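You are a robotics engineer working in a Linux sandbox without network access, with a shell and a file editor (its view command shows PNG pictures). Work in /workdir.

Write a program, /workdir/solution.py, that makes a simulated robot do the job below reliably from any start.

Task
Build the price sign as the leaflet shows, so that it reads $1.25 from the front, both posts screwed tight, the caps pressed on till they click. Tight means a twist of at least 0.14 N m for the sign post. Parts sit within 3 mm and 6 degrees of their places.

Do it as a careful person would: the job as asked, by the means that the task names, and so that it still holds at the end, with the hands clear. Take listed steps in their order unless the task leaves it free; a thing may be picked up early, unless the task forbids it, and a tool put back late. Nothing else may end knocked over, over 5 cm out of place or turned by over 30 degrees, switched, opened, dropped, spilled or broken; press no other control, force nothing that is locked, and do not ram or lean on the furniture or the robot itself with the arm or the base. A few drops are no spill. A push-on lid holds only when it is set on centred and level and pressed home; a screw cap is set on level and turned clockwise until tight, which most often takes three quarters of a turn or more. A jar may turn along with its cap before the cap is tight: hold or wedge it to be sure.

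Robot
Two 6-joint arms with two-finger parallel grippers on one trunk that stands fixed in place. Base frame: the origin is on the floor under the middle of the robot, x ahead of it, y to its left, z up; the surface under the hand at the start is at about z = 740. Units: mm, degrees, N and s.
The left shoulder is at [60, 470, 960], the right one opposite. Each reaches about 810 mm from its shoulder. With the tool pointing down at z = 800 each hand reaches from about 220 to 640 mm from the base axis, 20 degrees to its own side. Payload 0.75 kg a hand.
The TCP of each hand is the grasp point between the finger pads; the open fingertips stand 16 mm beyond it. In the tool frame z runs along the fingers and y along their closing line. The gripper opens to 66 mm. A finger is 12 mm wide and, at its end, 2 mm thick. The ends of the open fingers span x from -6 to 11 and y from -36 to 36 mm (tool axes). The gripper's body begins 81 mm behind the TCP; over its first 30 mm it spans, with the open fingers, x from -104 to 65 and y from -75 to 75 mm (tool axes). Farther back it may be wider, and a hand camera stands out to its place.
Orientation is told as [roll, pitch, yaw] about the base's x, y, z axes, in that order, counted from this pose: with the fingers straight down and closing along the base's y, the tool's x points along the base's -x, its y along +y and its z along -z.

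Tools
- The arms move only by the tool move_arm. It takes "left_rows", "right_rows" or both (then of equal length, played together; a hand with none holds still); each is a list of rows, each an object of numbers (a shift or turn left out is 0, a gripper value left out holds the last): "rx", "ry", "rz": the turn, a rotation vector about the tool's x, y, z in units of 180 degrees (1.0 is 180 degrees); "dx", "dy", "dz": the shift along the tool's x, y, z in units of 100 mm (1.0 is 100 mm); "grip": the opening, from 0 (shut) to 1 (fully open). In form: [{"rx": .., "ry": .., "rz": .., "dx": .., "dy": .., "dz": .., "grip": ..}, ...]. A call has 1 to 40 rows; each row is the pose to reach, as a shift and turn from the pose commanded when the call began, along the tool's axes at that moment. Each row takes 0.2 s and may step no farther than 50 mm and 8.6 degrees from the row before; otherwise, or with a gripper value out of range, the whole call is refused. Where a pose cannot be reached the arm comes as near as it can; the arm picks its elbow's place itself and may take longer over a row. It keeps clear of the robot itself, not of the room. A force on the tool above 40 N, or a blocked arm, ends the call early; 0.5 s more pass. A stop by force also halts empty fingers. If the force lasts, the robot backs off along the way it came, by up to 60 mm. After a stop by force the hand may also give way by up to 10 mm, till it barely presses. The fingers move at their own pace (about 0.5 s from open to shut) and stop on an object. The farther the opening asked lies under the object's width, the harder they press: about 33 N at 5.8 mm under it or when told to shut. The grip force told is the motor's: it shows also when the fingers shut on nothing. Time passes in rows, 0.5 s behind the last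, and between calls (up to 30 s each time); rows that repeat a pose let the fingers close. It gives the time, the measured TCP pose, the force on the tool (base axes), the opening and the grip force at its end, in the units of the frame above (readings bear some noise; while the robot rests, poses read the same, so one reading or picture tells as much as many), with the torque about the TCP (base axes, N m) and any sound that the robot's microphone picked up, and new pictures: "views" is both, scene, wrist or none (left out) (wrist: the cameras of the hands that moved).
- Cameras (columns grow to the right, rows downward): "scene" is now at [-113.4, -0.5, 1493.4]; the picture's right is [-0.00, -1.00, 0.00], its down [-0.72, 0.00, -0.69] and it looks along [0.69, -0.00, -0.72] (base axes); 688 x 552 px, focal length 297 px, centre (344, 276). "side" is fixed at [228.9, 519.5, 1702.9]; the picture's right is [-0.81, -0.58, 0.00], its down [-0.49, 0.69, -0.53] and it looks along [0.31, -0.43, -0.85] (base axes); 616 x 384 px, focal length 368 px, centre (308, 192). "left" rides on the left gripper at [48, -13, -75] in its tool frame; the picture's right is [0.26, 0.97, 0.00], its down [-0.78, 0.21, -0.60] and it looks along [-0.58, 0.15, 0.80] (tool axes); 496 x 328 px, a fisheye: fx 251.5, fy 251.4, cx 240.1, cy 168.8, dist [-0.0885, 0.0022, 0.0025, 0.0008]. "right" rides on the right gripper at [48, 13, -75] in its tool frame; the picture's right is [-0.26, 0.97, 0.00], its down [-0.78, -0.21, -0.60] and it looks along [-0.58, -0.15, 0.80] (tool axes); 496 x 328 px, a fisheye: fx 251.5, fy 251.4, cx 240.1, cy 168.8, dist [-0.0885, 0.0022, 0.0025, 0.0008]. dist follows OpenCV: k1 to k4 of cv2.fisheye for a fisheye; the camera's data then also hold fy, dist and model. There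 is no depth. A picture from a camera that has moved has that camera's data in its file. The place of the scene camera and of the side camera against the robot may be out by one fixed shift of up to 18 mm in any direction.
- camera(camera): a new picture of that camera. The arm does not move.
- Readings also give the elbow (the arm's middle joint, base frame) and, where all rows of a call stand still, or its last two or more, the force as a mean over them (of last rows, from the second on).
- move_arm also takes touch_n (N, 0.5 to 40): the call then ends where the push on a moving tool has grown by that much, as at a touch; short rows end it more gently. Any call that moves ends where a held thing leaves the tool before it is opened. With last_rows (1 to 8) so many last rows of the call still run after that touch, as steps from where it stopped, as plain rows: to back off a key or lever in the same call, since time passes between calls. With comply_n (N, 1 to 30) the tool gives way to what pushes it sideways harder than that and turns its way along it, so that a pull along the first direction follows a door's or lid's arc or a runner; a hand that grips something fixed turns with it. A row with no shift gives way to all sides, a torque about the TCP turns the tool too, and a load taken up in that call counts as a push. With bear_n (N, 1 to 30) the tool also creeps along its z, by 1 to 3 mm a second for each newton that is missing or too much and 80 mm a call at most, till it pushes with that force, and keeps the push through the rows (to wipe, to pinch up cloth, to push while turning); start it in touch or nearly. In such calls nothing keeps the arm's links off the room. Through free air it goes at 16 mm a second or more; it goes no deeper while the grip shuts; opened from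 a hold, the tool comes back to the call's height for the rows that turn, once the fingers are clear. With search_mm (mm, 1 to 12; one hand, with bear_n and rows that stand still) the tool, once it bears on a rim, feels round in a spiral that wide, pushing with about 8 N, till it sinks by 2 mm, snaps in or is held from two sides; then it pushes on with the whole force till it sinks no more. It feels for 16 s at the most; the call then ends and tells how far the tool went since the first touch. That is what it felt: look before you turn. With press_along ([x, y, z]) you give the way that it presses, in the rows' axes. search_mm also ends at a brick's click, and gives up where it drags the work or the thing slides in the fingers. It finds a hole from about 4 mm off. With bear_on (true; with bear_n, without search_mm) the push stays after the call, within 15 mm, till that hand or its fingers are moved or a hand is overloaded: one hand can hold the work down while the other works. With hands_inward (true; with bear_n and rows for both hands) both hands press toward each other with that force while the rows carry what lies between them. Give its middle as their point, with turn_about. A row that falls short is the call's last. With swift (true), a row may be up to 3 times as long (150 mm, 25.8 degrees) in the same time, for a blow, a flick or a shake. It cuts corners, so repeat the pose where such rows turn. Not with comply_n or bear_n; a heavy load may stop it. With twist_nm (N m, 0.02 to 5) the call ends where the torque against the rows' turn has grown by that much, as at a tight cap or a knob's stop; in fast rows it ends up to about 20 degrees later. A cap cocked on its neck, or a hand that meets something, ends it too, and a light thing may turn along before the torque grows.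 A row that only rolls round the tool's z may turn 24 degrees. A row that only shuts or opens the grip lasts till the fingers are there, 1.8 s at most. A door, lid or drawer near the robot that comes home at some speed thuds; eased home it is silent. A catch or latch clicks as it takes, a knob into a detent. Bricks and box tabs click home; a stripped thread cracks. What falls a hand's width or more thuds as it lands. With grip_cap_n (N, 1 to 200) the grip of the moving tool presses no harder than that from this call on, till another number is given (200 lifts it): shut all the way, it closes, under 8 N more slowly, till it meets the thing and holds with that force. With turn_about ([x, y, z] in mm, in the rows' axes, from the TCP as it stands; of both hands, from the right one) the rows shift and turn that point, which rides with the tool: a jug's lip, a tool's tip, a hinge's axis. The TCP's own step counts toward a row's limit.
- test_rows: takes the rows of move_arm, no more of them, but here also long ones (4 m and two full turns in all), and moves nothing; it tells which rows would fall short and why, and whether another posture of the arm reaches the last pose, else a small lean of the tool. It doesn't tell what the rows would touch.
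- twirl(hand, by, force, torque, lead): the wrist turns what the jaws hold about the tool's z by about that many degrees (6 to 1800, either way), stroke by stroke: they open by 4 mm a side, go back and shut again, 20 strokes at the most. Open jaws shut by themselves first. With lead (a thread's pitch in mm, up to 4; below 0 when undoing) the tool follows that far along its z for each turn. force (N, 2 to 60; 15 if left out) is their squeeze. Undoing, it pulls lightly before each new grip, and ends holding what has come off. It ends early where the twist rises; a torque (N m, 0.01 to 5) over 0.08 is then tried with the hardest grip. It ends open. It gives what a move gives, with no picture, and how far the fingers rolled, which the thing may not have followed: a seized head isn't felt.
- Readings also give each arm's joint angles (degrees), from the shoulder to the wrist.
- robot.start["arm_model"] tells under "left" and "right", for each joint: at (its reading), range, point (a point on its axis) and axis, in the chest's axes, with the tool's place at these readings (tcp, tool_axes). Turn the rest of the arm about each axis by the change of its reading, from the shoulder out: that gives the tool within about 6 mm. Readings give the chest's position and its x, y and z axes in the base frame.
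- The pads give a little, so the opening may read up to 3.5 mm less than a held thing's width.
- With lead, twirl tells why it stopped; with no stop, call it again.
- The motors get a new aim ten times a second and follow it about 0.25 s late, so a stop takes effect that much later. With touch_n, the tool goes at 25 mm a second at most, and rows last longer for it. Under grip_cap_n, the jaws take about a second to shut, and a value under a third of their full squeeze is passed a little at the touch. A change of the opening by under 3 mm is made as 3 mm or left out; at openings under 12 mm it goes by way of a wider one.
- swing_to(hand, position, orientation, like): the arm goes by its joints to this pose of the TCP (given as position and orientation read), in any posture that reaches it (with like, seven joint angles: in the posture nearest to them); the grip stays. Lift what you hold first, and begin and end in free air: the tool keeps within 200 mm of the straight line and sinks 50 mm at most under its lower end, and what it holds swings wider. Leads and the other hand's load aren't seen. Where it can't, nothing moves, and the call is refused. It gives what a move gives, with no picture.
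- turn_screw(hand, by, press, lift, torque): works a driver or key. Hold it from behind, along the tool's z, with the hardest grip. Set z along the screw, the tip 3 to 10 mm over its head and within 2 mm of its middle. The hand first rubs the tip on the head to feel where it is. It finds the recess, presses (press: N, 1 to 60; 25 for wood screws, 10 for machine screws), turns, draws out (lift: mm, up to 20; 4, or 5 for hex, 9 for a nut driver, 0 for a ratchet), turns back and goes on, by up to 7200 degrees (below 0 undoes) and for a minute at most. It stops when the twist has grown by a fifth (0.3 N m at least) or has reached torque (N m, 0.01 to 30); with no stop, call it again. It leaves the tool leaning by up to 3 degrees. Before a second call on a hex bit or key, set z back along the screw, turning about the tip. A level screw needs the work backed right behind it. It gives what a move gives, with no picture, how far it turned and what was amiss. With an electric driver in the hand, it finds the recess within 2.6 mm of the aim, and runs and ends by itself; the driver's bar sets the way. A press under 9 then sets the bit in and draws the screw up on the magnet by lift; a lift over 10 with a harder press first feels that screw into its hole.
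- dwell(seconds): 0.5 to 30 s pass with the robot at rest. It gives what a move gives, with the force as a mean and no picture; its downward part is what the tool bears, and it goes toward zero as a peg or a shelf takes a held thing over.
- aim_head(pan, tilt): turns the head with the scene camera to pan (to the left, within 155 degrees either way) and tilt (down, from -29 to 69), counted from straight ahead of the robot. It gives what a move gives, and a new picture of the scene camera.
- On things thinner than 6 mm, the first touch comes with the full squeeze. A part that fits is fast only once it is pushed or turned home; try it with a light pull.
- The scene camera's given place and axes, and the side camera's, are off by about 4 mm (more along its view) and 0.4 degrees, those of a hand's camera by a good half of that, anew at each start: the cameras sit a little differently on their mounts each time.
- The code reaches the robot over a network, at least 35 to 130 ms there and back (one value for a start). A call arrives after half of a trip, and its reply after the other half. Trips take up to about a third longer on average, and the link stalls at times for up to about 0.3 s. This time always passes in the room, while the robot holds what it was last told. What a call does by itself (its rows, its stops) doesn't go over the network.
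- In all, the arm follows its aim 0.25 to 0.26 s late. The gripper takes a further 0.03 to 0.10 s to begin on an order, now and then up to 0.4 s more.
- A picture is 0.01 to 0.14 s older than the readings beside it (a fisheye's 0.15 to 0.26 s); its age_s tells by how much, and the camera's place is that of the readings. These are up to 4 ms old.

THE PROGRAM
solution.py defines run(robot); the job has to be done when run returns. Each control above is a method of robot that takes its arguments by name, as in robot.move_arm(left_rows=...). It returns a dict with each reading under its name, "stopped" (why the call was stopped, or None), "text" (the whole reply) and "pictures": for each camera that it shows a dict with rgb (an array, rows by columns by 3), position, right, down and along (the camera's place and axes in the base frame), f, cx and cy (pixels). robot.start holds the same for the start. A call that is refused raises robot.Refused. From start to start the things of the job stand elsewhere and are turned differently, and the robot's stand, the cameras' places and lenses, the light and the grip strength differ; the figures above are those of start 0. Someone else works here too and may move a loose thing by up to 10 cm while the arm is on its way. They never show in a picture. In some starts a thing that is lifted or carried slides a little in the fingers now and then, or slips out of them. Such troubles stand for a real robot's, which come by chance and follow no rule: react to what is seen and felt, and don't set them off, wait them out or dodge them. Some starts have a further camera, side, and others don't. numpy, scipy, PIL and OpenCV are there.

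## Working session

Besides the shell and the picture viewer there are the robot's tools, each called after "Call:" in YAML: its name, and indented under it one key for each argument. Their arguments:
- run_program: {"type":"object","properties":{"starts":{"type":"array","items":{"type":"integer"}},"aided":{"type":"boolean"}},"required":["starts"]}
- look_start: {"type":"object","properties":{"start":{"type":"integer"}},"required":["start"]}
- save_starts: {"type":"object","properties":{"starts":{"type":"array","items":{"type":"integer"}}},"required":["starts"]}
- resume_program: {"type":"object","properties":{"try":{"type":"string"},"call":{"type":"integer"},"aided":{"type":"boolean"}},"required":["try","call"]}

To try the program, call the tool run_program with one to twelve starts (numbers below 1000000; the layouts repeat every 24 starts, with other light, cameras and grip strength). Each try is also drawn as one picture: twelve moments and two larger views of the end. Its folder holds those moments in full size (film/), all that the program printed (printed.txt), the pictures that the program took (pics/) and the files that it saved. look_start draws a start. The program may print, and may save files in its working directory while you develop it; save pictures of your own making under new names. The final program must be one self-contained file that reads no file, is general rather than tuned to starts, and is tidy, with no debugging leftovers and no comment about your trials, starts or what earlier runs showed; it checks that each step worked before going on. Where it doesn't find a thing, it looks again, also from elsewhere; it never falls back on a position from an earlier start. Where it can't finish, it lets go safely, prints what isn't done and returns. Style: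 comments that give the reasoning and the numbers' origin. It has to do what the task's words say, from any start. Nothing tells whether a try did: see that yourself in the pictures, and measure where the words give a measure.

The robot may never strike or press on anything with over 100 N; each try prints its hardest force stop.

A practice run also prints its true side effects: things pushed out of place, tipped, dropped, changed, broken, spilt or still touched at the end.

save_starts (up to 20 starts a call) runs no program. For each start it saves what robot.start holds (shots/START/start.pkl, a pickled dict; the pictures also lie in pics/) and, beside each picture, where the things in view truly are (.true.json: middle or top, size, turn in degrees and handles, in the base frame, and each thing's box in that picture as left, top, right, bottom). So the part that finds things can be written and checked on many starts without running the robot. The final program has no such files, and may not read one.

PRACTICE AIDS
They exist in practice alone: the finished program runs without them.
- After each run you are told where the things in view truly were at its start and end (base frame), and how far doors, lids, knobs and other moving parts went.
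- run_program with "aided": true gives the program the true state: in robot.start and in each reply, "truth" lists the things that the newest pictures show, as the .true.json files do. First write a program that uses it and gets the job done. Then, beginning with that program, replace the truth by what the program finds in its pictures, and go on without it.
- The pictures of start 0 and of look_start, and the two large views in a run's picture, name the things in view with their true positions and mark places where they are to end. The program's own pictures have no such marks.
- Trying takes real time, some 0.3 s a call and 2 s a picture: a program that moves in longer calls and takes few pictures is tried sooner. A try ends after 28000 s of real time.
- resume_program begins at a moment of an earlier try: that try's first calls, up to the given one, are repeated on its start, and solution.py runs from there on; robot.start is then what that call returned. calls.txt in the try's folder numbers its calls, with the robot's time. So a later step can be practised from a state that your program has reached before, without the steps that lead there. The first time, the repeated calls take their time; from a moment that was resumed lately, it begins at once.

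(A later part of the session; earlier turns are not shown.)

Call:
run_program:
  starts: [144,145,146,147,148,149,150,151,152,153,154,155]

```text
start 144: the program ran to its end; ended at 1386 s after 792 calls; force stops 0; side effects: none; picture: runs/032_start144/film.png
truly, at the start (base frame, mm): sign base middle [586.0, 107.0, 755.0], turned -66.0 degrees; tile rail middle [343.0, 66.0, 750.0], turned 88.0 degrees; five tile middle [588.0, -112.0, 780.0], turned -90.0 degrees; dollar tile middle [588.0, -216.0, 780.0], turned -90.0 degrees; point tile middle [588.0, -268.0, 780.0], turned -90.0 degrees; two tile middle [653.0, -138.0, 812.0], turned -90.0 degrees; one tile middle [653.0, -242.0, 812.0], turned -90.0 degrees; grooved rail middle [499.0, -236.0, 751.0], turned -95.0 degrees; red header card middle [660.0, 370.0, 786.0], turned -90.0 degrees; white foot card middle [616.0, 370.0, 767.0], turned -90.0 degrees; sign post middle [408.0, 303.0, 813.0], turned 87.0 degrees; sign post middle [424.0, 236.0, 813.0], turned 82.0 degrees; post cap middle [432.0, 460.0, 751.0], turned 56.0 degrees; post cap middle [532.0, 443.0, 751.0], turned -45.0 degrees; three tile middle [588.0, -164.0, 780.0], turned -90.0 degrees; seven tile middle [653.0, -190.0, 812.0], turned -90.0 degrees
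truly, at the end (base frame, mm): sign base middle [339.0, 113.0, 755.0], turned -20.0 degrees; tile rail middle [341.0, 120.0, 806.0], turned 160.0 degrees; five tile middle [410.0, 94.0, 838.0], turned -20.0 degrees; dollar tile middle [271.0, 145.0, 838.0], turned -20.0 degrees; point tile middle [341.0, 119.0, 838.0], turned -20.0 degrees; two tile middle [371.0, 108.0, 838.0], turned -20.0 degrees; one tile middle [310.0, 131.0, 838.0], turned -20.0 degrees; grooved rail middle [342.0, 120.0, 880.0], turned 160.0 degrees; red header card middle [341.0, 121.0, 921.0], turned -20.0 degrees; white foot card middle [328.0, 82.0, 767.0], turned -20.0 degrees; sign post middle [237.0, 158.0, 829.0], turned -146.0 degrees; sign post middle [447.0, 81.0, 829.0], turned 95.0 degrees; post cap middle [447.0, 81.0, 903.0], turned 6.0 degrees; post cap middle [237.0, 158.0, 903.0], turned -95.0 degrees; divider middle [513.0, -465.0, 773.0], turned 0.0 degrees; divider middle [513.0, -505.0, 773.0], turned 0.0 degrees
the tile rail: the tile rail is not where it was
the header card: a straight move is out of reach
The sign is built and reads $1.25

start 145: the program ran to its end; ended at 1426 s after 839 calls; force stops 0; side effects: none; picture: runs/032_start145/film.png
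truly, at the start (base frame, mm): sign base middle [616.0, 59.0, 755.0], turned -105.0 degrees; tile rail middle [317.0, -144.0, 750.0], turned 94.0 degrees; five tile middle [588.0, -162.0, 780.0], turned -90.0 degrees; dollar tile middle [588.0, -266.0, 780.0], turned -90.0 degrees; point tile middle [588.0, -318.0, 780.0], turned -90.0 degrees; two tile middle [653.0, -188.0, 812.0], turned -90.0 degrees; one tile middle [653.0, -292.0, 812.0], turned -90.0 degrees; grooved rail middle [432.0, -286.0, 751.0], turned -101.0 degrees; red header card middle [660.0, 320.0, 786.0], turned -90.0 degrees; white foot card middle [616.0, 320.0, 767.0], turned -90.0 degrees; sign post middle [493.0, 161.0, 813.0], turned 108.0 degrees; sign post middle [374.0, 307.0, 813.0], turned 69.0 degrees; post cap middle [406.0, 364.0, 751.0], turned 60.0 degrees; post cap middle [468.0, 394.0, 751.0], turned 18.0 degrees; divider middle [513.0, -635.0, 773.0], turned 0.0 degrees; divider middle [513.0, -595.0, 773.0], turned 0.0 degrees
truly, at the end (base frame, mm): sign base middle [354.0, 113.0, 755.0], turned -21.0 degrees; tile rail middle [357.0, 119.0, 806.0], turned -21.0 degrees; five tile middle [425.0, 93.0, 838.0], turned -21.0 degrees; dollar tile middle [287.0, 145.0, 838.0], turned -21.0 degrees; point tile middle [356.0, 119.0, 838.0], turned -21.0 degrees; two tile middle [387.0, 108.0, 838.0], turned -21.0 degrees; one tile middle [326.0, 131.0, 838.0], turned -21.0 degrees; grooved rail middle [357.0, 120.0, 880.0], turned 159.0 degrees; red header card middle [356.0, 119.0, 921.0], turned -21.0 degrees; white foot card middle [343.0, 83.0, 767.0], turned -21.0 degrees; sign post middle [252.0, 160.0, 829.0], turned -154.0 degrees; sign post middle [461.0, 80.0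, 829.0], turned -143.0 degrees; post cap middle [462.0, 80.0, 903.0], turned -81.0 degrees; post cap middle [252.0, 160.0, 903.0], turned -27.0 degrees; divider middle [513.0, -515.0, 773.0], turned 0.0 degrees; divider middle [513.0, -555.0, 773.0], turned 0.0 degrees
the left cap: the fingers shut to 0.0 mm on the cap
The sign is built and reads $1.25

start 146: the program ran to its end; ended at 1281 s after 797 calls; force stops 1, the hardest at 44 N; side effects: none; picture: runs/032_start146/film.png
truly, at the start (base frame, mm): sign base middle [494.0, 33.0, 755.0], turned 108.0 degrees; tile rail middle [512.0, -294.0, 750.0], turned 79.0 degrees; five tile middle [588.0, -162.0, 780.0], turned -90.0 degrees; dollar tile middle [588.0, -266.0, 780.0], turned -90.0 degrees; point tile middle [588.0, -318.0, 780.0], turned -90.0 degrees; two tile middle [653.0, -188.0, 812.0], turned -90.0 degrees; one tile middle [653.0, -292.0, 812.0], turned -90.0 degrees; grooved rail middle [320.0, -207.0, 751.0], turned -64.0 degrees; red header card middle [660.0, 320.0, 786.0], turned -90.0 degrees; white foot card middle [616.0, 320.0, 767.0], turned -90.0 degrees; sign post middle [379.0, 220.0, 813.0], turned 115.0 degrees; sign post middle [520.0, 215.0, 813.0], turned 78.0 degrees; post cap middle [509.0, 312.0, 751.0], turned -102.0 degrees; post cap middle [499.0, 412.0, 751.0], turned 70.0 degrees; divider middle [513.0, -635.0, 773.0], turned 0.0 degrees; divider middle [513.0, -595.0, 773.0], turned 0.0 degrees
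truly, at the end (base frame, mm): sign base middle [356.0, 117.0, 755.0], turned -20.0 degrees; tile rail middle [358.0, 123.0, 806.0], turned -20.0 degrees; five tile middle [427.0, 97.0, 838.0], turned -20.0 degrees; dollar tile middle [289.0, 148.0, 838.0], turned -20.0 degrees; point tile middle [357.0, 123.0, 838.0], turned -20.0 degrees; two tile middle [388.0, 112.0, 838.0], turned -20.0 degrees; one tile middle [327.0, 134.0, 838.0], turned -20.0 degrees; grooved rail middle [358.0, 123.0, 880.0], turned 160.0 degrees; red header card middle [358.0, 122.0, 921.0], turned -21.0 degrees; white foot card middle [345.0, 86.0, 767.0], turned -20.0 degrees; sign post middle [463.0, 85.0, 829.0], turned -96.0 degrees; sign post middle [253.0, 163.0, 829.0], turned -150.0 degrees; post cap middle [463.0, 85.0, 903.0], turned -92.0 degrees; post cap middle [253.0, 163.0, 903.0], turned 19.0 degrees; divider middle [513.0, -515.0, 773.0], turned 0.0 degrees; divider middle [513.0, -555.0, 773.0], turned 0.0 degrees
The sign is built and reads $1.25

start 147: the program ran to its end; ended at 1322 s after 824 calls; force stops 0; side effects: none; picture: runs/032_start147/film.png
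truly, at the start (base frame, mm): sign base middle [571.0, 64.0, 755.0], turned 73.0 degrees; tile rail middle [338.0, -88.0, 750.0], turned 103.0 degrees; five tile middle [588.0, -162.0, 780.0], turned -90.0 degrees; dollar tile middle [588.0, -266.0, 780.0], turned -90.0 degrees; point tile middle [588.0, -318.0, 780.0], turned -90.0 degrees; two tile middle [653.0, -188.0, 812.0], turned -90.0 degrees; one tile middle [653.0, -292.0, 812.0], turned -90.0 degrees; grooved rail middle [435.0, -165.0, 751.0], turned -88.0 degrees; red header card middle [660.0, 320.0, 786.0], turned -90.0 degrees; white foot card middle [616.0, 320.0, 767.0], turned -90.0 degrees; sign post middle [580.0, 288.0, 813.0], turned 58.0 degrees; sign post middle [577.0, 350.0, 813.0], turned 68.0 degrees; post cap middle [465.0, 349.0, 751.0], turned -140.0 degrees; post cap middle [542.0, 496.0, 751.0], turned 93.0 degrees; three tile middle [588.0, -214.0, 780.0], turned -90.0 degrees; seven tile middle [653.0, -240.0, 812.0], turned -90.0 degrees
truly, at the end (base frame, mm): sign base middle [355.0, 133.0, 755.0], turned -21.0 degrees; tile rail middle [357.0, 140.0, 806.0], turned 160.0 degrees; five tile middle [427.0, 114.0, 838.0], turned -20.0 degrees; dollar tile middle [288.0, 165.0, 838.0], turned -20.0 degrees; point tile middle [358.0, 140.0, 838.0], turned -20.0 degrees; two tile middle [388.0, 128.0, 838.0], turned -20.0 degrees; one tile middle [326.0, 151.0, 838.0], turned -20.0 degrees; grooved rail middle [357.0, 140.0, 880.0], turned 159.0 degrees; red header card middle [357.0, 139.0, 921.0], turned -21.0 degrees; white foot card middle [344.0, 103.0, 767.0], turned -21.0 degrees; sign post middle [462.0, 101.0, 829.0], turned 83.0 degrees; sign post middle [252.0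, 179.0, 829.0], turned -153.0 degrees; post cap middle [462.0, 101.0, 903.0], turned -161.0 degrees; post cap middle [252.0, 179.0, 903.0], turned 45.0 degrees; divider middle [513.0, -515.0, 773.0], turned 0.0 degrees; divider middle [513.0, -555.0, 773.0], turned 0.0 degrees
The sign is built and reads $1.25

start 148: the program ran to its end; ended at 1309 s after 805 calls; force stops 0; side effects: none; picture: runs/032_start148/film.png
truly, at the start (base frame, mm): sign base middle [579.0, 113.0, 755.0], turned -13.0 degrees; tile rail middle [381.0, 118.0, 750.0], turned 97.0 degrees; five tile middle [588.0, -162.0, 780.0], turned -90.0 degrees; dollar tile middle [588.0, -266.0, 780.0], turned -90.0 degrees; point tile middle [588.0, -318.0, 780.0], turned -90.0 degrees; two tile middle [653.0, -188.0, 812.0], turned -90.0 degrees; one tile middle [653.0, -292.0, 812.0], turned -90.0 degrees; grooved rail middle [367.0, -316.0, 751.0], turned -122.0 degrees; red header card middle [660.0, 320.0, 786.0], turned -90.0 degrees; white foot card middle [616.0, 320.0, 767.0], turned -90.0 degrees; sign post middle [521.0, 245.0, 813.0], turned 110.0 degrees; sign post middle [468.0, 251.0, 813.0], turned 111.0 degrees; post cap middle [526.0, 291.0, 751.0], turned 115.0 degrees; post cap middle [519.0, 351.0, 751.0], turned 98.0 degrees; three tile middle [588.0, -214.0, 780.0], turned -90.0 degrees; seven tile middle [653.0, -240.0, 812.0], turned -90.0 degrees
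truly, at the end (base frame, mm): sign base middle [345.0, 123.0, 755.0], turned -35.0 degrees; tile rail middle [348.0, 129.0, 806.0], turned 145.0 degrees; five tile middle [408.0, 86.0, 838.0], turned -35.0 degrees; dollar tile middle [287.0, 171.0, 838.0], turned -35.0 degrees; point tile middle [348.0, 128.0, 838.0], turned -35.0 degrees; two tile middle [375.0, 110.0, 838.0], turned -35.0 degrees; one tile middle [321.0, 147.0, 838.0], turned -35.0 degrees; grooved rail middle [349.0, 129.0, 880.0], turned 145.0 degrees; red header card middle [349.0, 128.0, 921.0], turned -35.0 degrees; white foot card middle [326.0, 97.0, 767.0], turned -35.0 degrees; sign post middle [257.0, 193.0, 829.0], turned -119.0 degrees; sign post middle [441.0, 65.0, 829.0], turned -140.0 degrees; post cap middle [441.0, 65.0, 903.0], turned 110.0 degrees; post cap middle [257.0, 193.0, 903.0], turned 33.0 degrees; divider middle [513.0, -515.0, 773.0], turned 0.0 degrees; divider middle [513.0, -555.0, 773.0], turned 0.0 degrees
bringing the base within reach: the base is not where it was
The sign is built and reads $1.25

start 149: the program ran to its end; ended at 1382 s after 804 calls; force stops 0; side effects: none; picture: runs/032_start149/film.png
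truly, at the start (base frame, mm): sign base middle [355.0, 120.0, 755.0], turned 75.0 degrees; tile rail middle [473.0, -226.0, 750.0], turned -96.0 degrees; five tile middle [588.0, -162.0, 780.0], turned -90.0 degrees; dollar tile middle [588.0, -266.0, 780.0], turned -90.0 degrees; point tile middle [588.0, -318.0, 780.0], turned -90.0 degrees; two tile middle [653.0, -188.0, 812.0], turned -90.0 degrees; one tile middle [653.0, -292.0, 812.0], turned -90.0 degrees; grooved rail middle [355.0, -161.0, 751.0], turned -58.0 degrees; red header card middle [660.0, 320.0, 786.0], turned -90.0 degrees; white foot card middle [616.0, 320.0, 767.0], turned -90.0 degrees; sign post middle [508.0, 223.0, 813.0], turned 93.0 degrees; sign post middle [382.0, 321.0, 813.0], turned 122.0 degrees; post cap middle [449.0, 378.0, 751.0], turned -173.0 degrees; post cap middle [558.0, 441.0, 751.0], turned 121.0 degrees; divider middle [513.0, -635.0, 773.0], turned 0.0 degrees; divider middle [513.0, -595.0, 773.0], turned 0.0 degrees
truly, at the end (base frame, mm): sign base middle [347.0, 139.0, 755.0], turned -20.0 degrees; tile rail middle [349.0, 145.0, 806.0], turned 160.0 degrees; five tile middle [418.0, 120.0, 838.0], turned -20.0 degrees; dollar tile middle [280.0, 170.0, 838.0], turned -20.0 degrees; point tile middle [349.0, 145.0, 838.0], turned -20.0 degrees; two tile middle [379.0, 134.0, 838.0], turned -20.0 degrees; one tile middle [317.0, 156.0, 838.0], turned -19.0 degrees; grooved rail middle [349.0, 145.0, 880.0], turned 160.0 degrees; red header card middle [349.0, 144.0, 921.0], turned -20.0 degrees; white foot card middle [336.0, 108.0, 767.0], turned -20.0 degrees; sign post middle [454.0, 108.0, 829.0], turned -114.0 degrees; sign post middle [244.0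, 184.0, 829.0], turned -105.0 degrees; post cap middle [455.0, 108.0, 903.0], turned 167.0 degrees; post cap middle [244.0, 184.0, 903.0], turned 70.0 degrees; divider middle [513.0, -515.0, 773.0], turned 0.0 degrees; divider middle [513.0, -555.0, 773.0], turned 0.0 degrees
The sign is built and reads $1.25

start 150: the program ran to its end; ended at 1327 s after 778 calls; force stops 0; side effects: none; picture: runs/032_start150/film.png
truly, at the start (base frame, mm): sign base middle [402.0, 177.0, 755.0], turned -27.0 degrees; tile rail middle [374.0, -11.0, 750.0], turned -9.0 degrees; five tile middle [588.0, -62.0, 780.0], turned -90.0 degrees; dollar tile middle [588.0, -166.0, 780.0], turned -90.0 degrees; point tile middle [588.0, -218.0, 780.0], turned -90.0 degrees; two tile middle [653.0, -88.0, 812.0], turned -90.0 degrees; one tile middle [653.0, -192.0, 812.0], turned -90.0 degrees; grooved rail middle [636.0, 136.0, 751.0], turned -88.0 degrees; red header card middle [660.0, 420.0, 786.0], turned -90.0 degrees; white foot card middle [616.0, 420.0, 767.0], turned -90.0 degrees; sign post middle [558.0, 341.0, 813.0], turned 103.0 degrees; sign post middle [460.0, 410.0, 813.0], turned 124.0 degrees; post cap middle [360.0, 371.0, 751.0], turned 77.0 degrees; post cap middle [482.0, 539.0, 751.0], turned 49.0 degrees; divider middle [513.0, -535.0, 773.0], turned 0.0 degrees; divider middle [513.0, -495.0, 773.0], turned 0.0 degrees
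truly, at the end (base frame, mm): sign base middle [342.0, 113.0, 755.0], turned -25.0 degrees; tile rail middle [345.0, 119.0, 806.0], turned -25.0 degrees; five tile middle [412.0, 87.0, 838.0], turned -25.0 degrees; dollar tile middle [278.0, 150.0, 838.0], turned -25.0 degrees; point tile middle [345.0, 118.0, 838.0], turned -25.0 degrees; two tile middle [374.0, 105.0, 838.0], turned -25.0 degrees; one tile middle [315.0, 133.0, 838.0], turned -25.0 degrees; grooved rail middle [345.0, 119.0, 880.0], turned -25.0 degrees; red header card middle [247.0, -128.0, 742.0], turned -70.0 degrees; white foot card middle [616.0, 420.0, 767.0], turned -90.0 degrees; sign post middle [447.0, 72.0, 829.0], turned -139.0 degrees; sign post middle [244.0, 167.0, 829.0], turned -131.0 degrees; post cap middle [447.0, 72.0, 903.0], turned 82.0 degrees; post cap middle [244.0, 167.0, 903.0], turned -6.0 degrees; divider middle [513.0, -415.0, 773.0], turned 0.0 degrees; divider middle [513.0, -455.0, 773.0], turned 0.0 degrees
bringing the grooved rail within reach: the left arm was stopped: stopped in row 8 (left hand): the held thing left the tool; the commanded pose is now the measured one
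the header card: the header card is not where it was
the header card: the header card is not where it was
the header card: the header card is not where it was
the header card: the header card is not where it was
the header card: the header card is not where it was
the header card: the header card is not where it was
Not done: the header card, setting the header upright, the foot card, a last look at the header

start 151: the program ran to its end; ended at 1426 s after 819 calls; force stops 0; side effects: none; picture: runs/032_start151/film.png
truly, at the start (base frame, mm): sign base middle [482.0, 86.0, 755.0], turned 41.0 degrees; tile rail middle [495.0, -221.0, 750.0], turned -73.0 degrees; five tile middle [588.0, -162.0, 780.0], turned -90.0 degrees; dollar tile middle [588.0, -266.0, 780.0], turned -90.0 degrees; point tile middle [588.0, -318.0, 780.0], turned -90.0 degrees; two tile middle [653.0, -188.0, 812.0], turned -90.0 degrees; one tile middle [653.0, -292.0, 812.0], turned -90.0 degrees; grooved rail middle [352.0, -173.0, 751.0], turned 110.0 degrees; red header card middle [660.0, 320.0, 786.0], turned -90.0 degrees; white foot card middle [616.0, 320.0, 767.0], turned -90.0 degrees; sign post middle [555.0, 256.0, 813.0], turned 82.0 degrees; sign post middle [491.0, 286.0, 813.0], turned 61.0 degrees; post cap middle [552.0, 401.0, 751.0], turned -69.0 degrees; post cap middle [530.0, 462.0, 751.0], turned 153.0 degrees; three tile middle [588.0, -214.0, 780.0], turned -90.0 degrees; seven tile middle [653.0, -240.0, 812.0], turned -90.0 degrees
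truly, at the end (base frame, mm): sign base middle [345.0, 113.0, 755.0], turned -29.0 degrees; tile rail middle [348.0, 119.0, 806.0], turned 151.0 degrees; five tile middle [412.0, 83.0, 838.0], turned -29.0 degrees; dollar tile middle [283.0, 156.0, 838.0], turned -29.0 degrees; point tile middle [348.0, 119.0, 838.0], turned -29.0 degrees; two tile middle [376.0, 103.0, 838.0], turned -29.0 degrees; one tile middle [318.0, 136.0, 838.0], turned -29.0 degrees; grooved rail middle [348.0, 119.0, 880.0], turned -29.0 degrees; red header card middle [348.0, 118.0, 921.0], turned -29.0 degrees; white foot card middle [328.0, 85.0, 767.0], turned -29.0 degrees; sign post middle [251.0, 174.0, 829.0], turned -146.0 degrees; sign post middle [446.0, 64.0, 829.0], turned -80.0 degrees; post cap middle [446.0, 64.0, 903.0], turned -98.0 degrees; post cap middle [251.0, 174.0, 903.0], turned 93.0 degrees; divider middle [513.0, -515.0, 773.0], turned 0.0 degrees; divider middle [513.0, -555.0, 773.0], turned 0.0 degrees
The sign is built and reads $1.25

start 152: the program ran to its end; ended at 1476 s after 892 calls; force stops 0; side effects: none; picture: runs/032_start152/film.png
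truly, at the start (base frame, mm): sign base middle [476.0, 70.0, 755.0], turned 166.0 degrees; tile rail middle [377.0, -228.0, 750.0], turned -104.0 degrees; five tile middle [588.0, -162.0, 780.0], turned -90.0 degrees; dollar tile middle [588.0, -266.0, 780.0], turned -90.0 degrees; point tile middle [588.0, -318.0, 780.0], turned -90.0 degrees; two tile middle [653.0, -188.0, 812.0], turned -90.0 degrees; one tile middle [653.0, -292.0, 812.0], turned -90.0 degrees; grooved rail middle [456.0, -73.0, 751.0], turned 0.0 degrees; red header card middle [660.0, 320.0, 786.0], turned -90.0 degrees; white foot card middle [616.0, 320.0, 767.0], turned -90.0 degrees; sign post middle [567.0, 294.0, 813.0], turned 112.0 degrees; sign post middle [503.0, 254.0, 813.0], turned 79.0 degrees; post cap middle [374.0, 243.0, 751.0], turned 81.0 degrees; post cap middle [450.0, 463.0, 751.0], turned 124.0 degrees; divider middle [513.0, -635.0, 773.0], turned 0.0 degrees; divider middle [513.0, -595.0, 773.0], turned 0.0 degrees
truly, at the end (base frame, mm): sign base middle [350.0, 119.0, 755.0], turned -25.0 degrees; tile rail middle [352.0, 126.0, 806.0], turned 155.0 degrees; five tile middle [419.0, 95.0, 838.0], turned -25.0 degrees; dollar tile middle [284.0, 157.0, 838.0], turned -25.0 degrees; point tile middle [352.0, 126.0, 838.0], turned -25.0 degrees; two tile middle [381.0, 112.0, 838.0], turned -25.0 degrees; one tile middle [322.0, 140.0, 838.0], turned -25.0 degrees; grooved rail middle [352.0, 126.0, 880.0], turned -25.0 degrees; red header card middle [353.0, 125.0, 921.0], turned -25.0 degrees; white foot card middle [335.0, 90.0, 767.0], turned -25.0 degrees; sign post middle [251.0, 173.0, 829.0], turned -117.0 degrees; sign post middle [454.0, 79.0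, 829.0], turned 163.0 degrees; post cap middle [454.0, 79.0, 903.0], turned -34.0 degrees; post cap middle [251.0, 173.0, 903.0], turned 68.0 degrees; divider middle [513.0, -515.0, 773.0], turned 0.0 degrees; divider middle [513.0, -555.0, 773.0], turned 0.0 degrees
bringing the base within reach: the cap is not where it was
The sign is built and reads $1.25

start 153: the program ran to its end; ended at 1404 s after 796 calls; force stops 1, the hardest at 46 N; side effects: none; picture: runs/032_start153/film.png
truly, at the start (base frame, mm): sign base middle [355.0, 28.0, 755.0], turned -82.0 degrees; tile rail middle [507.0, 61.0, 750.0], turned 101.0 degrees; five tile middle [588.0, -162.0, 780.0], turned -90.0 degrees; dollar tile middle [588.0, -266.0, 780.0], turned -90.0 degrees; point tile middle [588.0, -318.0, 780.0], turned -90.0 degrees; two tile middle [653.0, -188.0, 812.0], turned -90.0 degrees; one tile middle [653.0, -292.0, 812.0], turned -90.0 degrees; grooved rail middle [417.0, -326.0, 751.0], turned 7.0 degrees; red header card middle [660.0, 320.0, 786.0], turned -90.0 degrees; white foot card middle [616.0, 320.0, 767.0], turned -90.0 degrees; sign post middle [586.0, 112.0, 813.0], turned 80.0 degrees; sign post middle [487.0, 324.0, 813.0], turned 91.0 degrees; post cap middle [561.0, 298.0, 751.0], turned 54.0 degrees; post cap middle [437.0, 474.0, 751.0], turned -50.0 degrees; divider middle [513.0, -635.0, 773.0], turned 0.0 degrees; divider middle [513.0, -595.0, 773.0], turned 0.0 degrees
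truly, at the end (base frame, mm): sign base middle [330.0, 130.0, 755.0], turned -29.0 degrees; tile rail middle [333.0, 137.0, 806.0], turned 151.0 degrees; five tile middle [398.0, 100.0, 838.0], turned -29.0 degrees; dollar tile middle [268.0, 172.0, 838.0], turned -29.0 degrees; point tile middle [333.0, 136.0, 838.0], turned -28.0 degrees; two tile middle [361.0, 121.0, 838.0], turned -29.0 degrees; one tile middle [304.0, 152.0, 838.0], turned -29.0 degrees; grooved rail middle [334.0, 136.0, 880.0], turned -29.0 degrees; red header card middle [333.0, 136.0, 921.0], turned -29.0 degrees; white foot card middle [314.0, 102.0, 767.0], turned -29.0 degrees; sign post middle [432.0, 82.0, 829.0], turned -80.0 degrees; sign post middle [236.0, 191.0, 829.0], turned -151.0 degrees; post cap middle [432.0, 82.0, 903.0], turned 26.0 degrees; post cap middle [236.0, 191.0, 903.0], turned -109.0 degrees; divider middle [513.0, -515.0, 773.0], turned 0.0 degrees; divider middle [513.0, -555.0, 773.0], turned 0.0 degrees
bringing the base within reach: the tile rail is not where it was
screwing on the right post: the left arm was stopped: stopped in row 29 (left hand): the force on the tool passed its limit at 46 N (the readings are from after the stop); the commanded pose is now the measured one
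The sign is built and reads $1.25

start 154: the program ran to its end; ended at 1241 s after 768 calls; force stops 0; side effects: none; picture: runs/032_start154/film.png
truly, at the start (base frame, mm): sign base middle [427.0, 147.0, 755.0], turned 3.0 degrees; tile rail middle [381.0, -97.0, 750.0], turned 134.0 degrees; five tile middle [588.0, -112.0, 780.0], turned -90.0 degrees; dollar tile middle [588.0, -216.0, 780.0], turned -90.0 degrees; point tile middle [588.0, -268.0, 780.0], turned -90.0 degrees; two tile middle [653.0, -138.0, 812.0], turned -90.0 degrees; one tile middle [653.0, -242.0, 812.0], turned -90.0 degrees; grooved rail middle [512.0, -204.0, 751.0], turned -92.0 degrees; red header card middle [660.0, 370.0, 786.0], turned -90.0 degrees; white foot card middle [616.0, 370.0, 767.0], turned -90.0 degrees; sign post middle [427.0, 318.0, 813.0], turned 126.0 degrees; sign post middle [350.0, 290.0, 813.0], turned 97.0 degrees; post cap middle [471.0, 385.0, 751.0], turned 94.0 degrees; post cap middle [443.0, 469.0, 751.0], turned 173.0 degrees; three tile middle [588.0, -164.0, 780.0], turned -90.0 degrees; seven tile middle [653.0, -190.0, 812.0], turned -90.0 degrees
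truly, at the end (base frame, mm): sign base middle [343.0, 111.0, 755.0], turned -18.0 degrees; tile rail middle [344.0, 117.0, 806.0], turned -18.0 degrees; five tile middle [414.0, 95.0, 838.0], turned -18.0 degrees; dollar tile middle [274.0, 140.0, 838.0], turned -18.0 degrees; point tile middle [344.0, 117.0, 838.0], turned -18.0 degrees; two tile middle [375.0, 107.0, 838.0], turned -18.0 degrees; one tile middle [312.0, 127.0, 838.0], turned -17.0 degrees; grooved rail middle [345.0, 117.0, 880.0], turned 162.0 degrees; red header card middle [345.0, 116.0, 921.0], turned -18.0 degrees; white foot card middle [332.0, 80.0, 767.0], turned -18.0 degrees; sign post middle [238.0, 152.0, 829.0], turned -109.0 degrees; sign post middle [452.0, 84.0, 829.0], turned -150.0 degrees; post cap middle [452.0, 84.0, 903.0], turned 48.0 degrees; post cap middle [238.0, 152.0, 903.0], turned 125.0 degrees; divider middle [513.0, -465.0, 773.0], turned 0.0 degrees; divider middle [513.0, -505.0, 773.0], turned 0.0 degrees
The sign is built and reads $1.25

start 155: the program ran to its end; ended at 1334 s after 805 calls; force stops 0; side effects: none; picture: runs/032_start155/film.png
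truly, at the start (base frame, mm): sign base middle [467.0, 108.0, 755.0], turned 177.0 degrees; tile rail middle [603.0, -18.0, 750.0], turned 11.0 degrees; five tile middle [588.0, -112.0, 780.0], turned -90.0 degrees; dollar tile middle [588.0, -216.0, 780.0], turned -90.0 degrees; point tile middle [588.0, -268.0, 780.0], turned -90.0 degrees; two tile middle [653.0, -138.0, 812.0], turned -90.0 degrees; one tile middle [653.0, -242.0, 812.0], turned -90.0 degrees; grooved rail middle [410.0, -189.0, 751.0], turned 91.0 degrees; red header card middle [660.0, 370.0, 786.0], turned -90.0 degrees; white foot card middle [616.0, 370.0, 767.0], turned -90.0 degrees; sign post middle [545.0, 226.0, 813.0], turned 118.0 degrees; sign post middle [412.0, 275.0, 813.0], turned 104.0 degrees; post cap middle [462.0, 454.0, 751.0], turned 118.0 degrees; post cap middle [496.0, 536.0, 751.0], turned -140.0 degrees; divider middle [513.0, -585.0, 773.0], turned 0.0 degrees; divider middle [513.0, -545.0, 773.0], turned 0.0 degrees
truly, at the end (base frame, mm): sign base middle [347.0, 124.0, 755.0], turned -17.0 degrees; tile rail middle [349.0, 130.0, 806.0], turned 163.0 degrees; five tile middle [419.0, 108.0, 838.0], turned -17.0 degrees; dollar tile middle [278.0, 152.0, 838.0], turned -17.0 degrees; point tile middle [348.0, 130.0, 838.0], turned -17.0 degrees; two tile middle [380.0, 120.0, 838.0], turned -18.0 degrees; one tile middle [317.0, 140.0, 838.0], turned -17.0 degrees; grooved rail middle [349.0, 131.0, 880.0], turned -17.0 degrees; red header card middle [349.0, 130.0, 921.0], turned -17.0 degrees; white foot card middle [337.0, 93.0, 767.0], turned -17.0 degrees; sign post middle [242.0, 165.0, 829.0], turned -119.0 degrees; sign post middle [456.0,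 98.0, 829.0], turned -112.0 degrees; post cap middle [456.0, 98.0, 903.0], turned 70.0 degrees; post cap middle [242.0, 165.0, 903.0], turned 173.0 degrees; divider middle [513.0, -465.0, 773.0], turned 0.0 degrees; divider middle [513.0, -505.0, 773.0], turned 0.0 degrees
The sign is built and reads $1.25
```

```bash
cd /workdir && cat runs/032_start150/printed.txt; ls runs/032_start150 runs/032_start150/film; wc -l runs/032_start150/calls.txt; tail -90 runs/032_start150/calls.txt | cut -c1-220
```

```text
bringing the grooved rail within reach: the left arm was stopped: stopped in row 8 (left hand): the held thing left the tool; the commanded pose is now the measured one
the header card: the header card is not where it was
the header card: the header card is not where it was
the header card: the header card is not where it was
the header card: the header card is not where it was
the header card: the header card is not where it was
the header card: the header card is not where it was
Not done: the header card, setting the header upright, the foot card, a last look at the header
runs/032_start150:
calls.txt
film
film.png
pics
printed.txt
solution.py

runs/032_start150/film:
00_0s.png
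01_41s.png
02_86s.png
03_127s.png
04_216s.png
05_301s.png
06_464s.png
07_649s.png
08_800s.png
09_938s.png
10_1154s.png
11_1327s.png
778 runs/032_start150/calls.txt
689 1179.5 s move_arm
690 1181.3 s move_arm
691 1182.4 s dwell
692 1182.5 s camera
693 1182.8 s camera
694 1186.6 s move_arm
695 1187.7 s dwell
696 1187.9 s camera
697 1188.1 s camera
698 1191.5 s move_arm
699 1193.3 s move_arm
700 1194.4 s dwell
701 1194.5 s camera
702 1194.7 s camera
703 1198.0 s move_arm
704 1199.1 s dwell
705 1199.3 s camera
706 1199.5 s camera
707 1202.7 s move_arm
708 1203.8 s dwell
709 1204.0 s camera
710 1204.2 s camera
711 1208.1 s move_arm
712 1209.2 s dwell
713 1209.3 s camera
714 1209.6 s camera
715 1212.6 s move_arm
716 1214.4 s move_arm
717 1215.5 s dwell
718 1215.7 s camera
719 1215.9 s camera
720 1219.1 s move_arm
721 1220.0 s move_arm
722 1221.2 s move_arm
723 1222.5 s move_arm
724 1223.5 s move_arm
725 1224.5 s move_arm
726 1226.2 s dwell
727 1227.8 s move_arm
728 1229.7 s move_arm
729 1230.8 s dwell
730 1230.9 s camera
731 1231.2 s camera
732 1236.6 s dwell
733 1236.7 s camera
734 1237.0 s camera
735 1243.3 s move_arm
736 1244.5 s dwell
737 1244.6 s camera
738 1248.4 s dwell
739 1248.6 s camera
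740 1248.8 s camera
741 1255.5 s dwell
742 1255.6 s camera
743 1255.9 s camera
744 1260.8 s move_arm
745 1262.0 s dwell
746 1262.1 s camera
747 1265.5 s dwell
748 1265.6 s camera
749 1265.8 s camera
750 1270.5 s dwell
751 1270.6 s camera
752 1270.8 s camera
753 1275.6 s move_arm
754 1276.7 s dwell
755 1276.8 s camera
756 1280.2 s dwell
757 1280.3 s camera
758 1280.5 s camera
759 1286.9 s dwell
760 1287.0 s camera
761 1287.3 s camera
762 1292.8 s move_arm
763 1293.9 s dwell
764 1294.0 s camera
765 1297.4 s dwell
766 1297.5 s camera
767 1297.7 s camera
768 1303.9 s dwell
769 1304.0 s camera
770 1304.3 s camera
771 1310.9 s move_arm
772 1312.0 s dwell
773 1312.2 s camera
774 1315.0 s dwell
775 1315.1 s camera
776 1315.3 s camera
777 1322.5 s move_arm
778 1326.8 s move_arm
```

View /workdir/runs/032_start150/film.png

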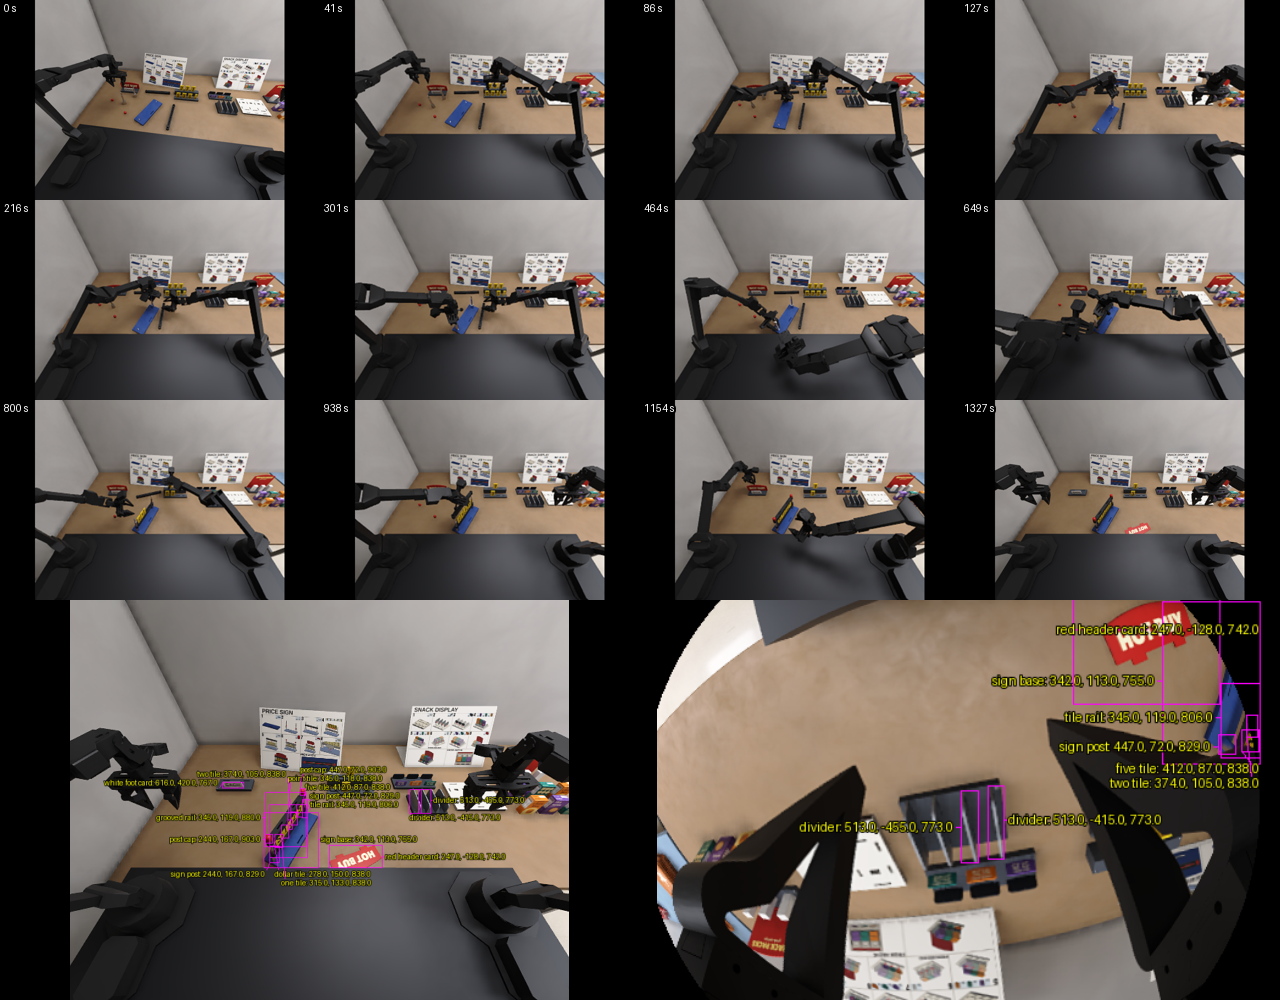

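```bash
cd /workdir && cat src/m_build.py; ls runs/032_start150/pics | tail -80 | grep png | tr '\n' ' '
```

```text
# ---------------------------------------------------------------------------
# The leaflet's steps. Each can be called again after a mishap and goes on from what has been done.
# ---------------------------------------------------------------------------

POST_SEAT, POST_LOOSE = 16.2, 5.1  # the foot's height when screwed down, and how much higher it stands before
TILE_SLOT_DEPTH, CARD_SLOT_DEPTH = 14.0, 11.0
ROLL_FROM, ROLL_TO = 160.0, -164.0  # the left wrist's range for a clockwise stroke
THREAD = 1440.0  # degrees from the first turn to the seat
TIGHT = 0.23  # N m; with the joints' friction a loose post reads up to 0.21, a tight one 0.27 and more
CAGE = 8.0  # an opening that leaves a card 2 mm on either side


class Building(Fitting):
    def __init__(self, robot):
        super().__init__(robot)
        self.base, self.tiles = None, {}
        self.chosen, self.turned, self.snapped = {}, collections.Counter(), {}

    def pick(self, kind, x):
        """Which of two equal parts goes to the stud at x: until one has been taken, the nearer that stands ready."""
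        if (kind, x) not in self.chosen or self.chosen[kind, x].parent is None:
            self.chosen[kind, x] = min((body for body in self.all(kind) if body.parent is None), key=lambda body: (
                body.lost, not upright(body.pose), length(gap(self.base.pose, body.pose)[:2])))
        return self.chosen[kind, x]

    def fetch_for(self, part, seat, errand):
        arm, grip, place = self.fetch(part, errand, footprint(self.base))
        seat.spin_like(place)
        return arm, grip

    def roll(self, arm, to, **options):
        """Rolls the wrist alone to a joint angle."""
        by = ROLL_SIGN[arm.hand] * (to - arm.q[5])
        count = int(abs(by) / 22) + 1
        return self.play(arm, [arm.command @ pose(R=rot_z(by * (i + 1) / count)) for i in range(count)], **options)

    def wind_back(self, arm, seat, hold):
        """Spins a post's seat, so that a tool at hold on the post has a whole stroke ahead of it."""
        q = arm.aim(seat.pose(POST_LOOSE) @ hold)
        if q is None:
            raise Stuck("the stud is out of reach")
        seat.place = seat.place @ pose(R=rot_z(-ROLL_SIGN[arm.hand] * (ROLL_FROM - q[5])))

    def post_seat(self, x):
        return Seat(self.base, (x, STUD_Y, POST_SEAT), STUD_TOP - POST_SEAT)

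    def mount_post(self, x):
        post, seat, arm, grip = self.pick("post", x), self.post_seat(x), self.left, GRIPS["post"][0]
        if post.parent is self.base:
            self.wind_back(arm, seat, grip.place)
            post.place = pose(post.place[:3, 3], seat.place[:3, :3])
            self.close_in(arm, post, grip)
        else:
            if arm.held is None and not self.riders(self.base):
                self.place_base(self.base)  # every look tells more about the arm's reach
            errand = Errand(spun("post", seat.pose(POST_LOOSE)), 35, ("left",), lambda grip: grip.pitch == 0)
            arm, grip = self.fetch_for(post, seat, errand)
            self.wind_back(arm, seat, inverse(post.place))
            self.bring(arm, seat)
            self.enter(arm, seat, seat.entry, 5)
            self.slide(arm, self.tool_for(arm, seat.pose(POST_LOOSE - 1)), 25, free=False)
            self.turned[post] = 0
        self.screw_down(arm, post, seat, grip)

    def screw_down(self, arm, post, seat, grip):
        """Strokes of the wrist, until the twist rises where the thread should end, and at once again in a new grip."""
        stops = 0
        for _ in range(16):
            if arm.held is None:
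                self.clasp(arm, grip, "post")
                arm.held, arm.hold = post, grip
                self.belief.attach(post, arm)
            # A post that is off the wrist's axis would be levered; it is taken anew instead.
            if length(post.place[:2, 2]) < np.radians(2.0) and length(carry(post.place, UP * 50)[:2]) < 2.5:
                start, stopped = arm.q[5], self.roll(arm, ROLL_TO, twist_nm=0.1)
                firm = arm.opening > grip.width - 6  # it may have rolled out of the pads
                stroke = (start - arm.q[5]) * (1 if firm else 0.5)
                self.turned[post] += stroke
                stops = (stops if stroke < 90 else 0) + 1 if firm and "torque" in (stopped or "") else 0
            self.relax(arm)
            height = np.clip(seat.miss(post)[2], 0, POST_LOOSE)
            self.let_go(arm, grip.opening)
            self.belief.put(post, self.base, seat.place @ pose(UP * height), sigmas((0.25, 0.25, 1.0), (0.3, 0.3, 0)))
            self.belief.loosen(self.base, on_table(self.base, 0.4, 0.2))
            if stops >= (2 if self.turned[post] > THREAD - 300 else 4) or self.turned[post] > 2 * THREAD:
                break
            self.roll(arm, ROLL_FROM)
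            self.confirm(post, arm, self.other(arm))
            self.steer(arm, post.pose @ grip.place, 1.0, 1.0)
        self.back_off(arm, 80)  # if it is not down, the tightening will tell

    def tighten(self, x):
        """The pads slip on the post's middle at about the twist that is asked; on its foot they bear twice that."""
        post, tried = self.pick("post", x), []
        for _ in range(3):
            arm, grip = self.foot_grip(post, tried)
            tried.append(grip.yaw)
            self.close_in(arm, post, grip)
            hold = inverse(post.pose) @ arm.pose

            def sweep(*angles):
                return [arm.aim(post.pose @ pose(R=rot_z(-angle)) @ hold) for angle in angles]

            self.clasp(arm, grip, "post's foot")
            self.follow(arm, sweep(*range(4, 29, 4)), 50, free=False)
            tight = self.reply[arm.hand + "_torque"][2] > TIGHT and arm.opening > grip.width - 5
            self.relax(arm)
            self.grip(arm, grip.opening)
            self.belief.loosen(self.base, on_table(self.base, 3.0, 1.5))
            self.back_off(arm, 65)
            self.confirm(post, arm)
            if tight and post.place[2, 3] < POST_SEAT + 2:
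                self.belief.pin(post, self.post_seat(x).place, sigmas(0.2, (0.1, 0.1, 0)))
                return
        self.mount_post(x)
        raise Stuck("the post does not get tight")

    def foot_grip(self, post, tried):
        """The joints' friction, which shows in the twist, differs with the posture; so each try takes a new one."""
        options = []
        for arm, yaw, pitch in itertools.product(self.arms.values(), range(0, 360, 15), (45, 52, 59)):
            grip = Grip((0, 0, 24), yaw, pitch, 3, 26, 22, 0)
            tools = [post.pose @ pose(R=rot_z(-angle)) @ grip.place for angle in (0, 15, 30)]
            ease = self.ease(arm, tools, self.obstacles(arm, [post], other_arm=False), grip.opening, post)
            if ease is not None and self.ease_of_taking(arm, post, post.pose, grip) is not None:
                used = sum(abs(wrap(yaw - old)) < 25 for old in tried)
                options.append((ease - abs(arm.aim(tools[1], 1)[3]) / 40 - 2 * used, arm, grip))
        if not options:
            raise Stuck("no hand reaches the post's foot")
        return max(options, key=lambda option: option[0])[1:]

    def rail_task(self, kind):
        rest = POST_FOOT if kind == "tile rail" else POST_SHOULDER
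        seat = Seat(self.base, (0, STUD_Y, POST_SEAT + rest), POST_TOP - rest, (-STUD_X, STUD_X))
        return seat, Errand(spun(kind, seat.pose()), seat.entry + 22, suits=lambda grip: abs(grip.point[0]) <= 20)

    def gather_rail(self, kind):
        """Brings a far rail within reach while there is still room to move it."""
        rail, errand = self.all(kind)[0], self.rail_task(kind)[1]
        for _ in range(2):
            if isinstance(rail.parent, Arm) or self.plan(rail, errand) is None:
                self.relocate(rail, footprint(self.base), errand)

    def placed(self, part, seat):
        """Whether a part that an earlier try has left in its seat is home; if not, it is taken out again."""
        if part.parent is not seat.parent:
            return False
        seat.spin_like(part.pose)
        self.peer(seat.pose()[:3, 3], [])
        home = self.is_home(part, seat)
        if home:
            self.fix_in(part, seat)
        return home

    def hang_rail(self, kind):
        rail, (seat, errand) = self.all(kind)[0], self.rail_task(kind)
        if self.placed(rail, seat):
            return
        arm, grip = self.fetch_for(rail, seat, errand)
        # The holding hand's camera sees the end that lies ahead of it; the other hand watches the end behind.
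        self.bring(arm, seat, (STUD_X * np.sign(grip.place[0, 0]), 0, 0))
        self.enter(arm, seat, seat.entry, 5)
        if kind == "tile rail":
            shoulder = POST_SHOULDER - POST_FOOT
            self.slide(arm, self.tool_for(arm, seat.pose(shoulder + HOVER)), 40, free=False)
            self.enter(arm, seat, shoulder, 5)
        self.slide(arm, self.tool_for(arm, seat.pose(-1.5)), 40, free=False)
        self.leave(arm, seat, grip.opening, 45)
        self.settle(rail, seat)

    def slot_in(self, kind, x, depth, ends=(0.0,)):
        """A seat in a rail that faces the front, whichever way round the rail hangs."""
        rail = self.all(kind)[0]
        seat = Seat(rail, (x, 0, RAIL_HEIGHT[kind] - depth), depth, ends)
        seat.place = pose(R=rot_z(180 * round(yaw_of(rail.place) / 180))) @ seat.place
        return seat

    def slot_tile(self, sign, x):
        tile, seat = self.tiles[sign], self.slot_in("tile rail", x, TILE_SLOT_DEPTH)
        if self.placed(tile, seat):
            return
        # The slot is only 1 mm longer than the tile, so a corner goes in first, a little short of the slot's end.
        # The lean also keeps a finger off the tile on the left; in the last slot, more would put the other on the post.
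        lean = pose((-0.3, -0.3, 0), rot_y(2 if x == SLOT_X[-1] else 4))
        arm, grip = self.fetch_for(tile, seat, Errand([seat.pose(seat.entry - 3) @ lean], 26, ("right",), play=0))
        self.bring(arm, seat, lean=lean)
        self.enter(arm, seat, seat.entry, 7, lean)
        self.leave(arm, seat, grip.width + 4, 35)
        self.settle(tile, seat)

    def press_cap(self, x):
        cap, rest = self.pick("cap", x), POST_SHOULDER + RAIL_HEIGHT["grooved rail"]
        seat = Seat(self.pick("post", x), (0, 0, rest), POST_TOP - rest)
        if cap.parent is not seat.parent:
            arm, grip = self.fetch_for(cap, seat, Errand(spun("cap", seat.pose(1)), 32))
            self.bring(arm, seat)
            self.enter(arm, seat, seat.entry, 4)
            clicks = self.clicks
            self.slide(arm, self.tool_for(arm, seat.pose(1.5)), 25, free=False)
            self.press(arm, 36)
            self.snapped[cap] = self.clicks > clicks
            self.leave(arm, seat, grip.opening, 40)
        # The cap may have slid up between the pads; on its top the fingers can press as hard as the arm may.
        for _ in range(2):
            self.snapped[cap] = self.snapped[cap] or self.press_on(cap, 0, 51)
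        # One that is down after these pushes has clicked unheard.
        seat.spin_like(cap.pose)
        if not self.is_home(cap, seat) and not self.snapped[cap]:
            raise Stuck("the cap does not click on")

    def header_seat(self):
        return self.slot_in("grooved rail", 0, CARD_SLOT_DEPTH, (-50, 50))

    def slot_header(self):
        card, seat = self.all("header card")[0], self.header_seat()
        if self.placed(card, seat):
            return
        arm, grip = self.fetch_for(card, seat, Errand([seat.pose(3)], 25))
        self.bring(arm, seat, (50 * np.sign(grip.place[0, 0]), 0, 0))
        self.enter(arm, seat, seat.entry, 6)
        self.slide(arm, self.tool_for(arm, seat.pose(0)), 25, free=False)
        self.relax(arm)
        hold = inverse(card.place)
        self.let_go(arm, CAGE)
        self.steady(arm, card, seat, hold)
        self.settle(card, seat)

    def steady(self, arm, card, seat, hold):
        """The header can lean by 6 degrees in its slots, but within 3 it rights itself. The fingers keep it
        within that till it is at rest."""
        self.rest_in(card, seat)
        self.steer(arm, seat.pose() @ hold, 1.0, 1.0)
        self.grip(arm, CAGE)
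        self.call("dwell", seconds=1.0)
        self.grip(arm, 24)
        self.back_off(arm, 40)

    def right_header(self):
        """Leaning by 4 degrees, its middle would be 3 mm out of place. Each look measures the lean afresh."""
        card, seat, tried = self.all("header card")[0], self.header_seat(), []
        for tries in range(4):
            self.fix_in(card, seat)
            self.belief.loosen(card, spread_about(pose(UP * CARD_SLOT_DEPTH / 2), sigmas(0.1, (3.0, 0.1, 0.1))))
            if self.peer(carry(card.pose, (0, 0, 40)), tried).get(card, 0.0) < SEEN:
                self.confirm(card, *self.arms.values())
            if abs(seat.miss(card)[3]) < 2.8:
                return self.fix_in(card, seat)
            takings = self.takings(card, card.pose, Errand([], 0), 3)
            if not takings or tries == 3:
                raise Stuck("the header card leans")
            _, arm, grip = takings[0]
            self.close_in(arm, card, grip)
            self.steady(arm, card, seat, grip.place)

    def slot_foot_card(self):
        """Upright over this slot the gripper's bar would meet the header. So the card goes in leaning forward,
        as far as the slot's mouth lets it; then the front finger tips it up, and it drops."""
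        card, lean, depth = self.all("foot card")[0], pose(R=rot_x(18.5)), 3.5
        seat = Seat(self.base, (0, FOOT_SLOT_Y, BASE_TOP - CARD_SLOT_DEPTH), CARD_SLOT_DEPTH)
        if self.placed(card, seat):
            return
        arm, _ = self.fetch_for(card, seat, Errand([seat.pose(seat.entry - depth) @ lean], 25))
        self.bring(arm, seat, lean=lean)
        self.enter(arm, seat, seat.entry, depth, lean)
        # Opened to 13 mm and leaning by 26 degrees, the front tip pushes 1 mm past upright and the rear finger is clear.
        tips = carry(inverse(card.place), (PAD_MIDDLE, 0, FINGERTIP))[2]
        tipped = self.tool_for(arm, seat.pose(seat.entry - 2.5) @ pose((0, 4.8, tips), rot_x(26)) @ pose(-tips * UP))
        arm.held = None
        self.rest_in(card, seat)
        self.slide(arm, tipped, 20, 13, free=False)
        self.back_off(arm, 40)
        self.grip(arm, FULL_OPENING)
        self.settle(card, seat)


748_right.png 751_left.png 752_right.png 756_left.png 757_right.png 760_left.png 761_right.png 764_left.png 765_right.png 768_left.png 769_right.png 774_left.png 775_right.png 786_left.png 787_right.png 789_left.png 790_right.png 793_left.png 795_left.png 796_right.png 798_left.png 799_right.png 802_left.png 804_left.png 805_right.png 807_left.png 808_right.png 811_left.png 814_left.png 815_right.png 817_left.png 818_right.png 821_left.png 823_left.png 824_right.png 826_left.png 827_right.png 830_left.png 832_left.png 833_right.png 
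```

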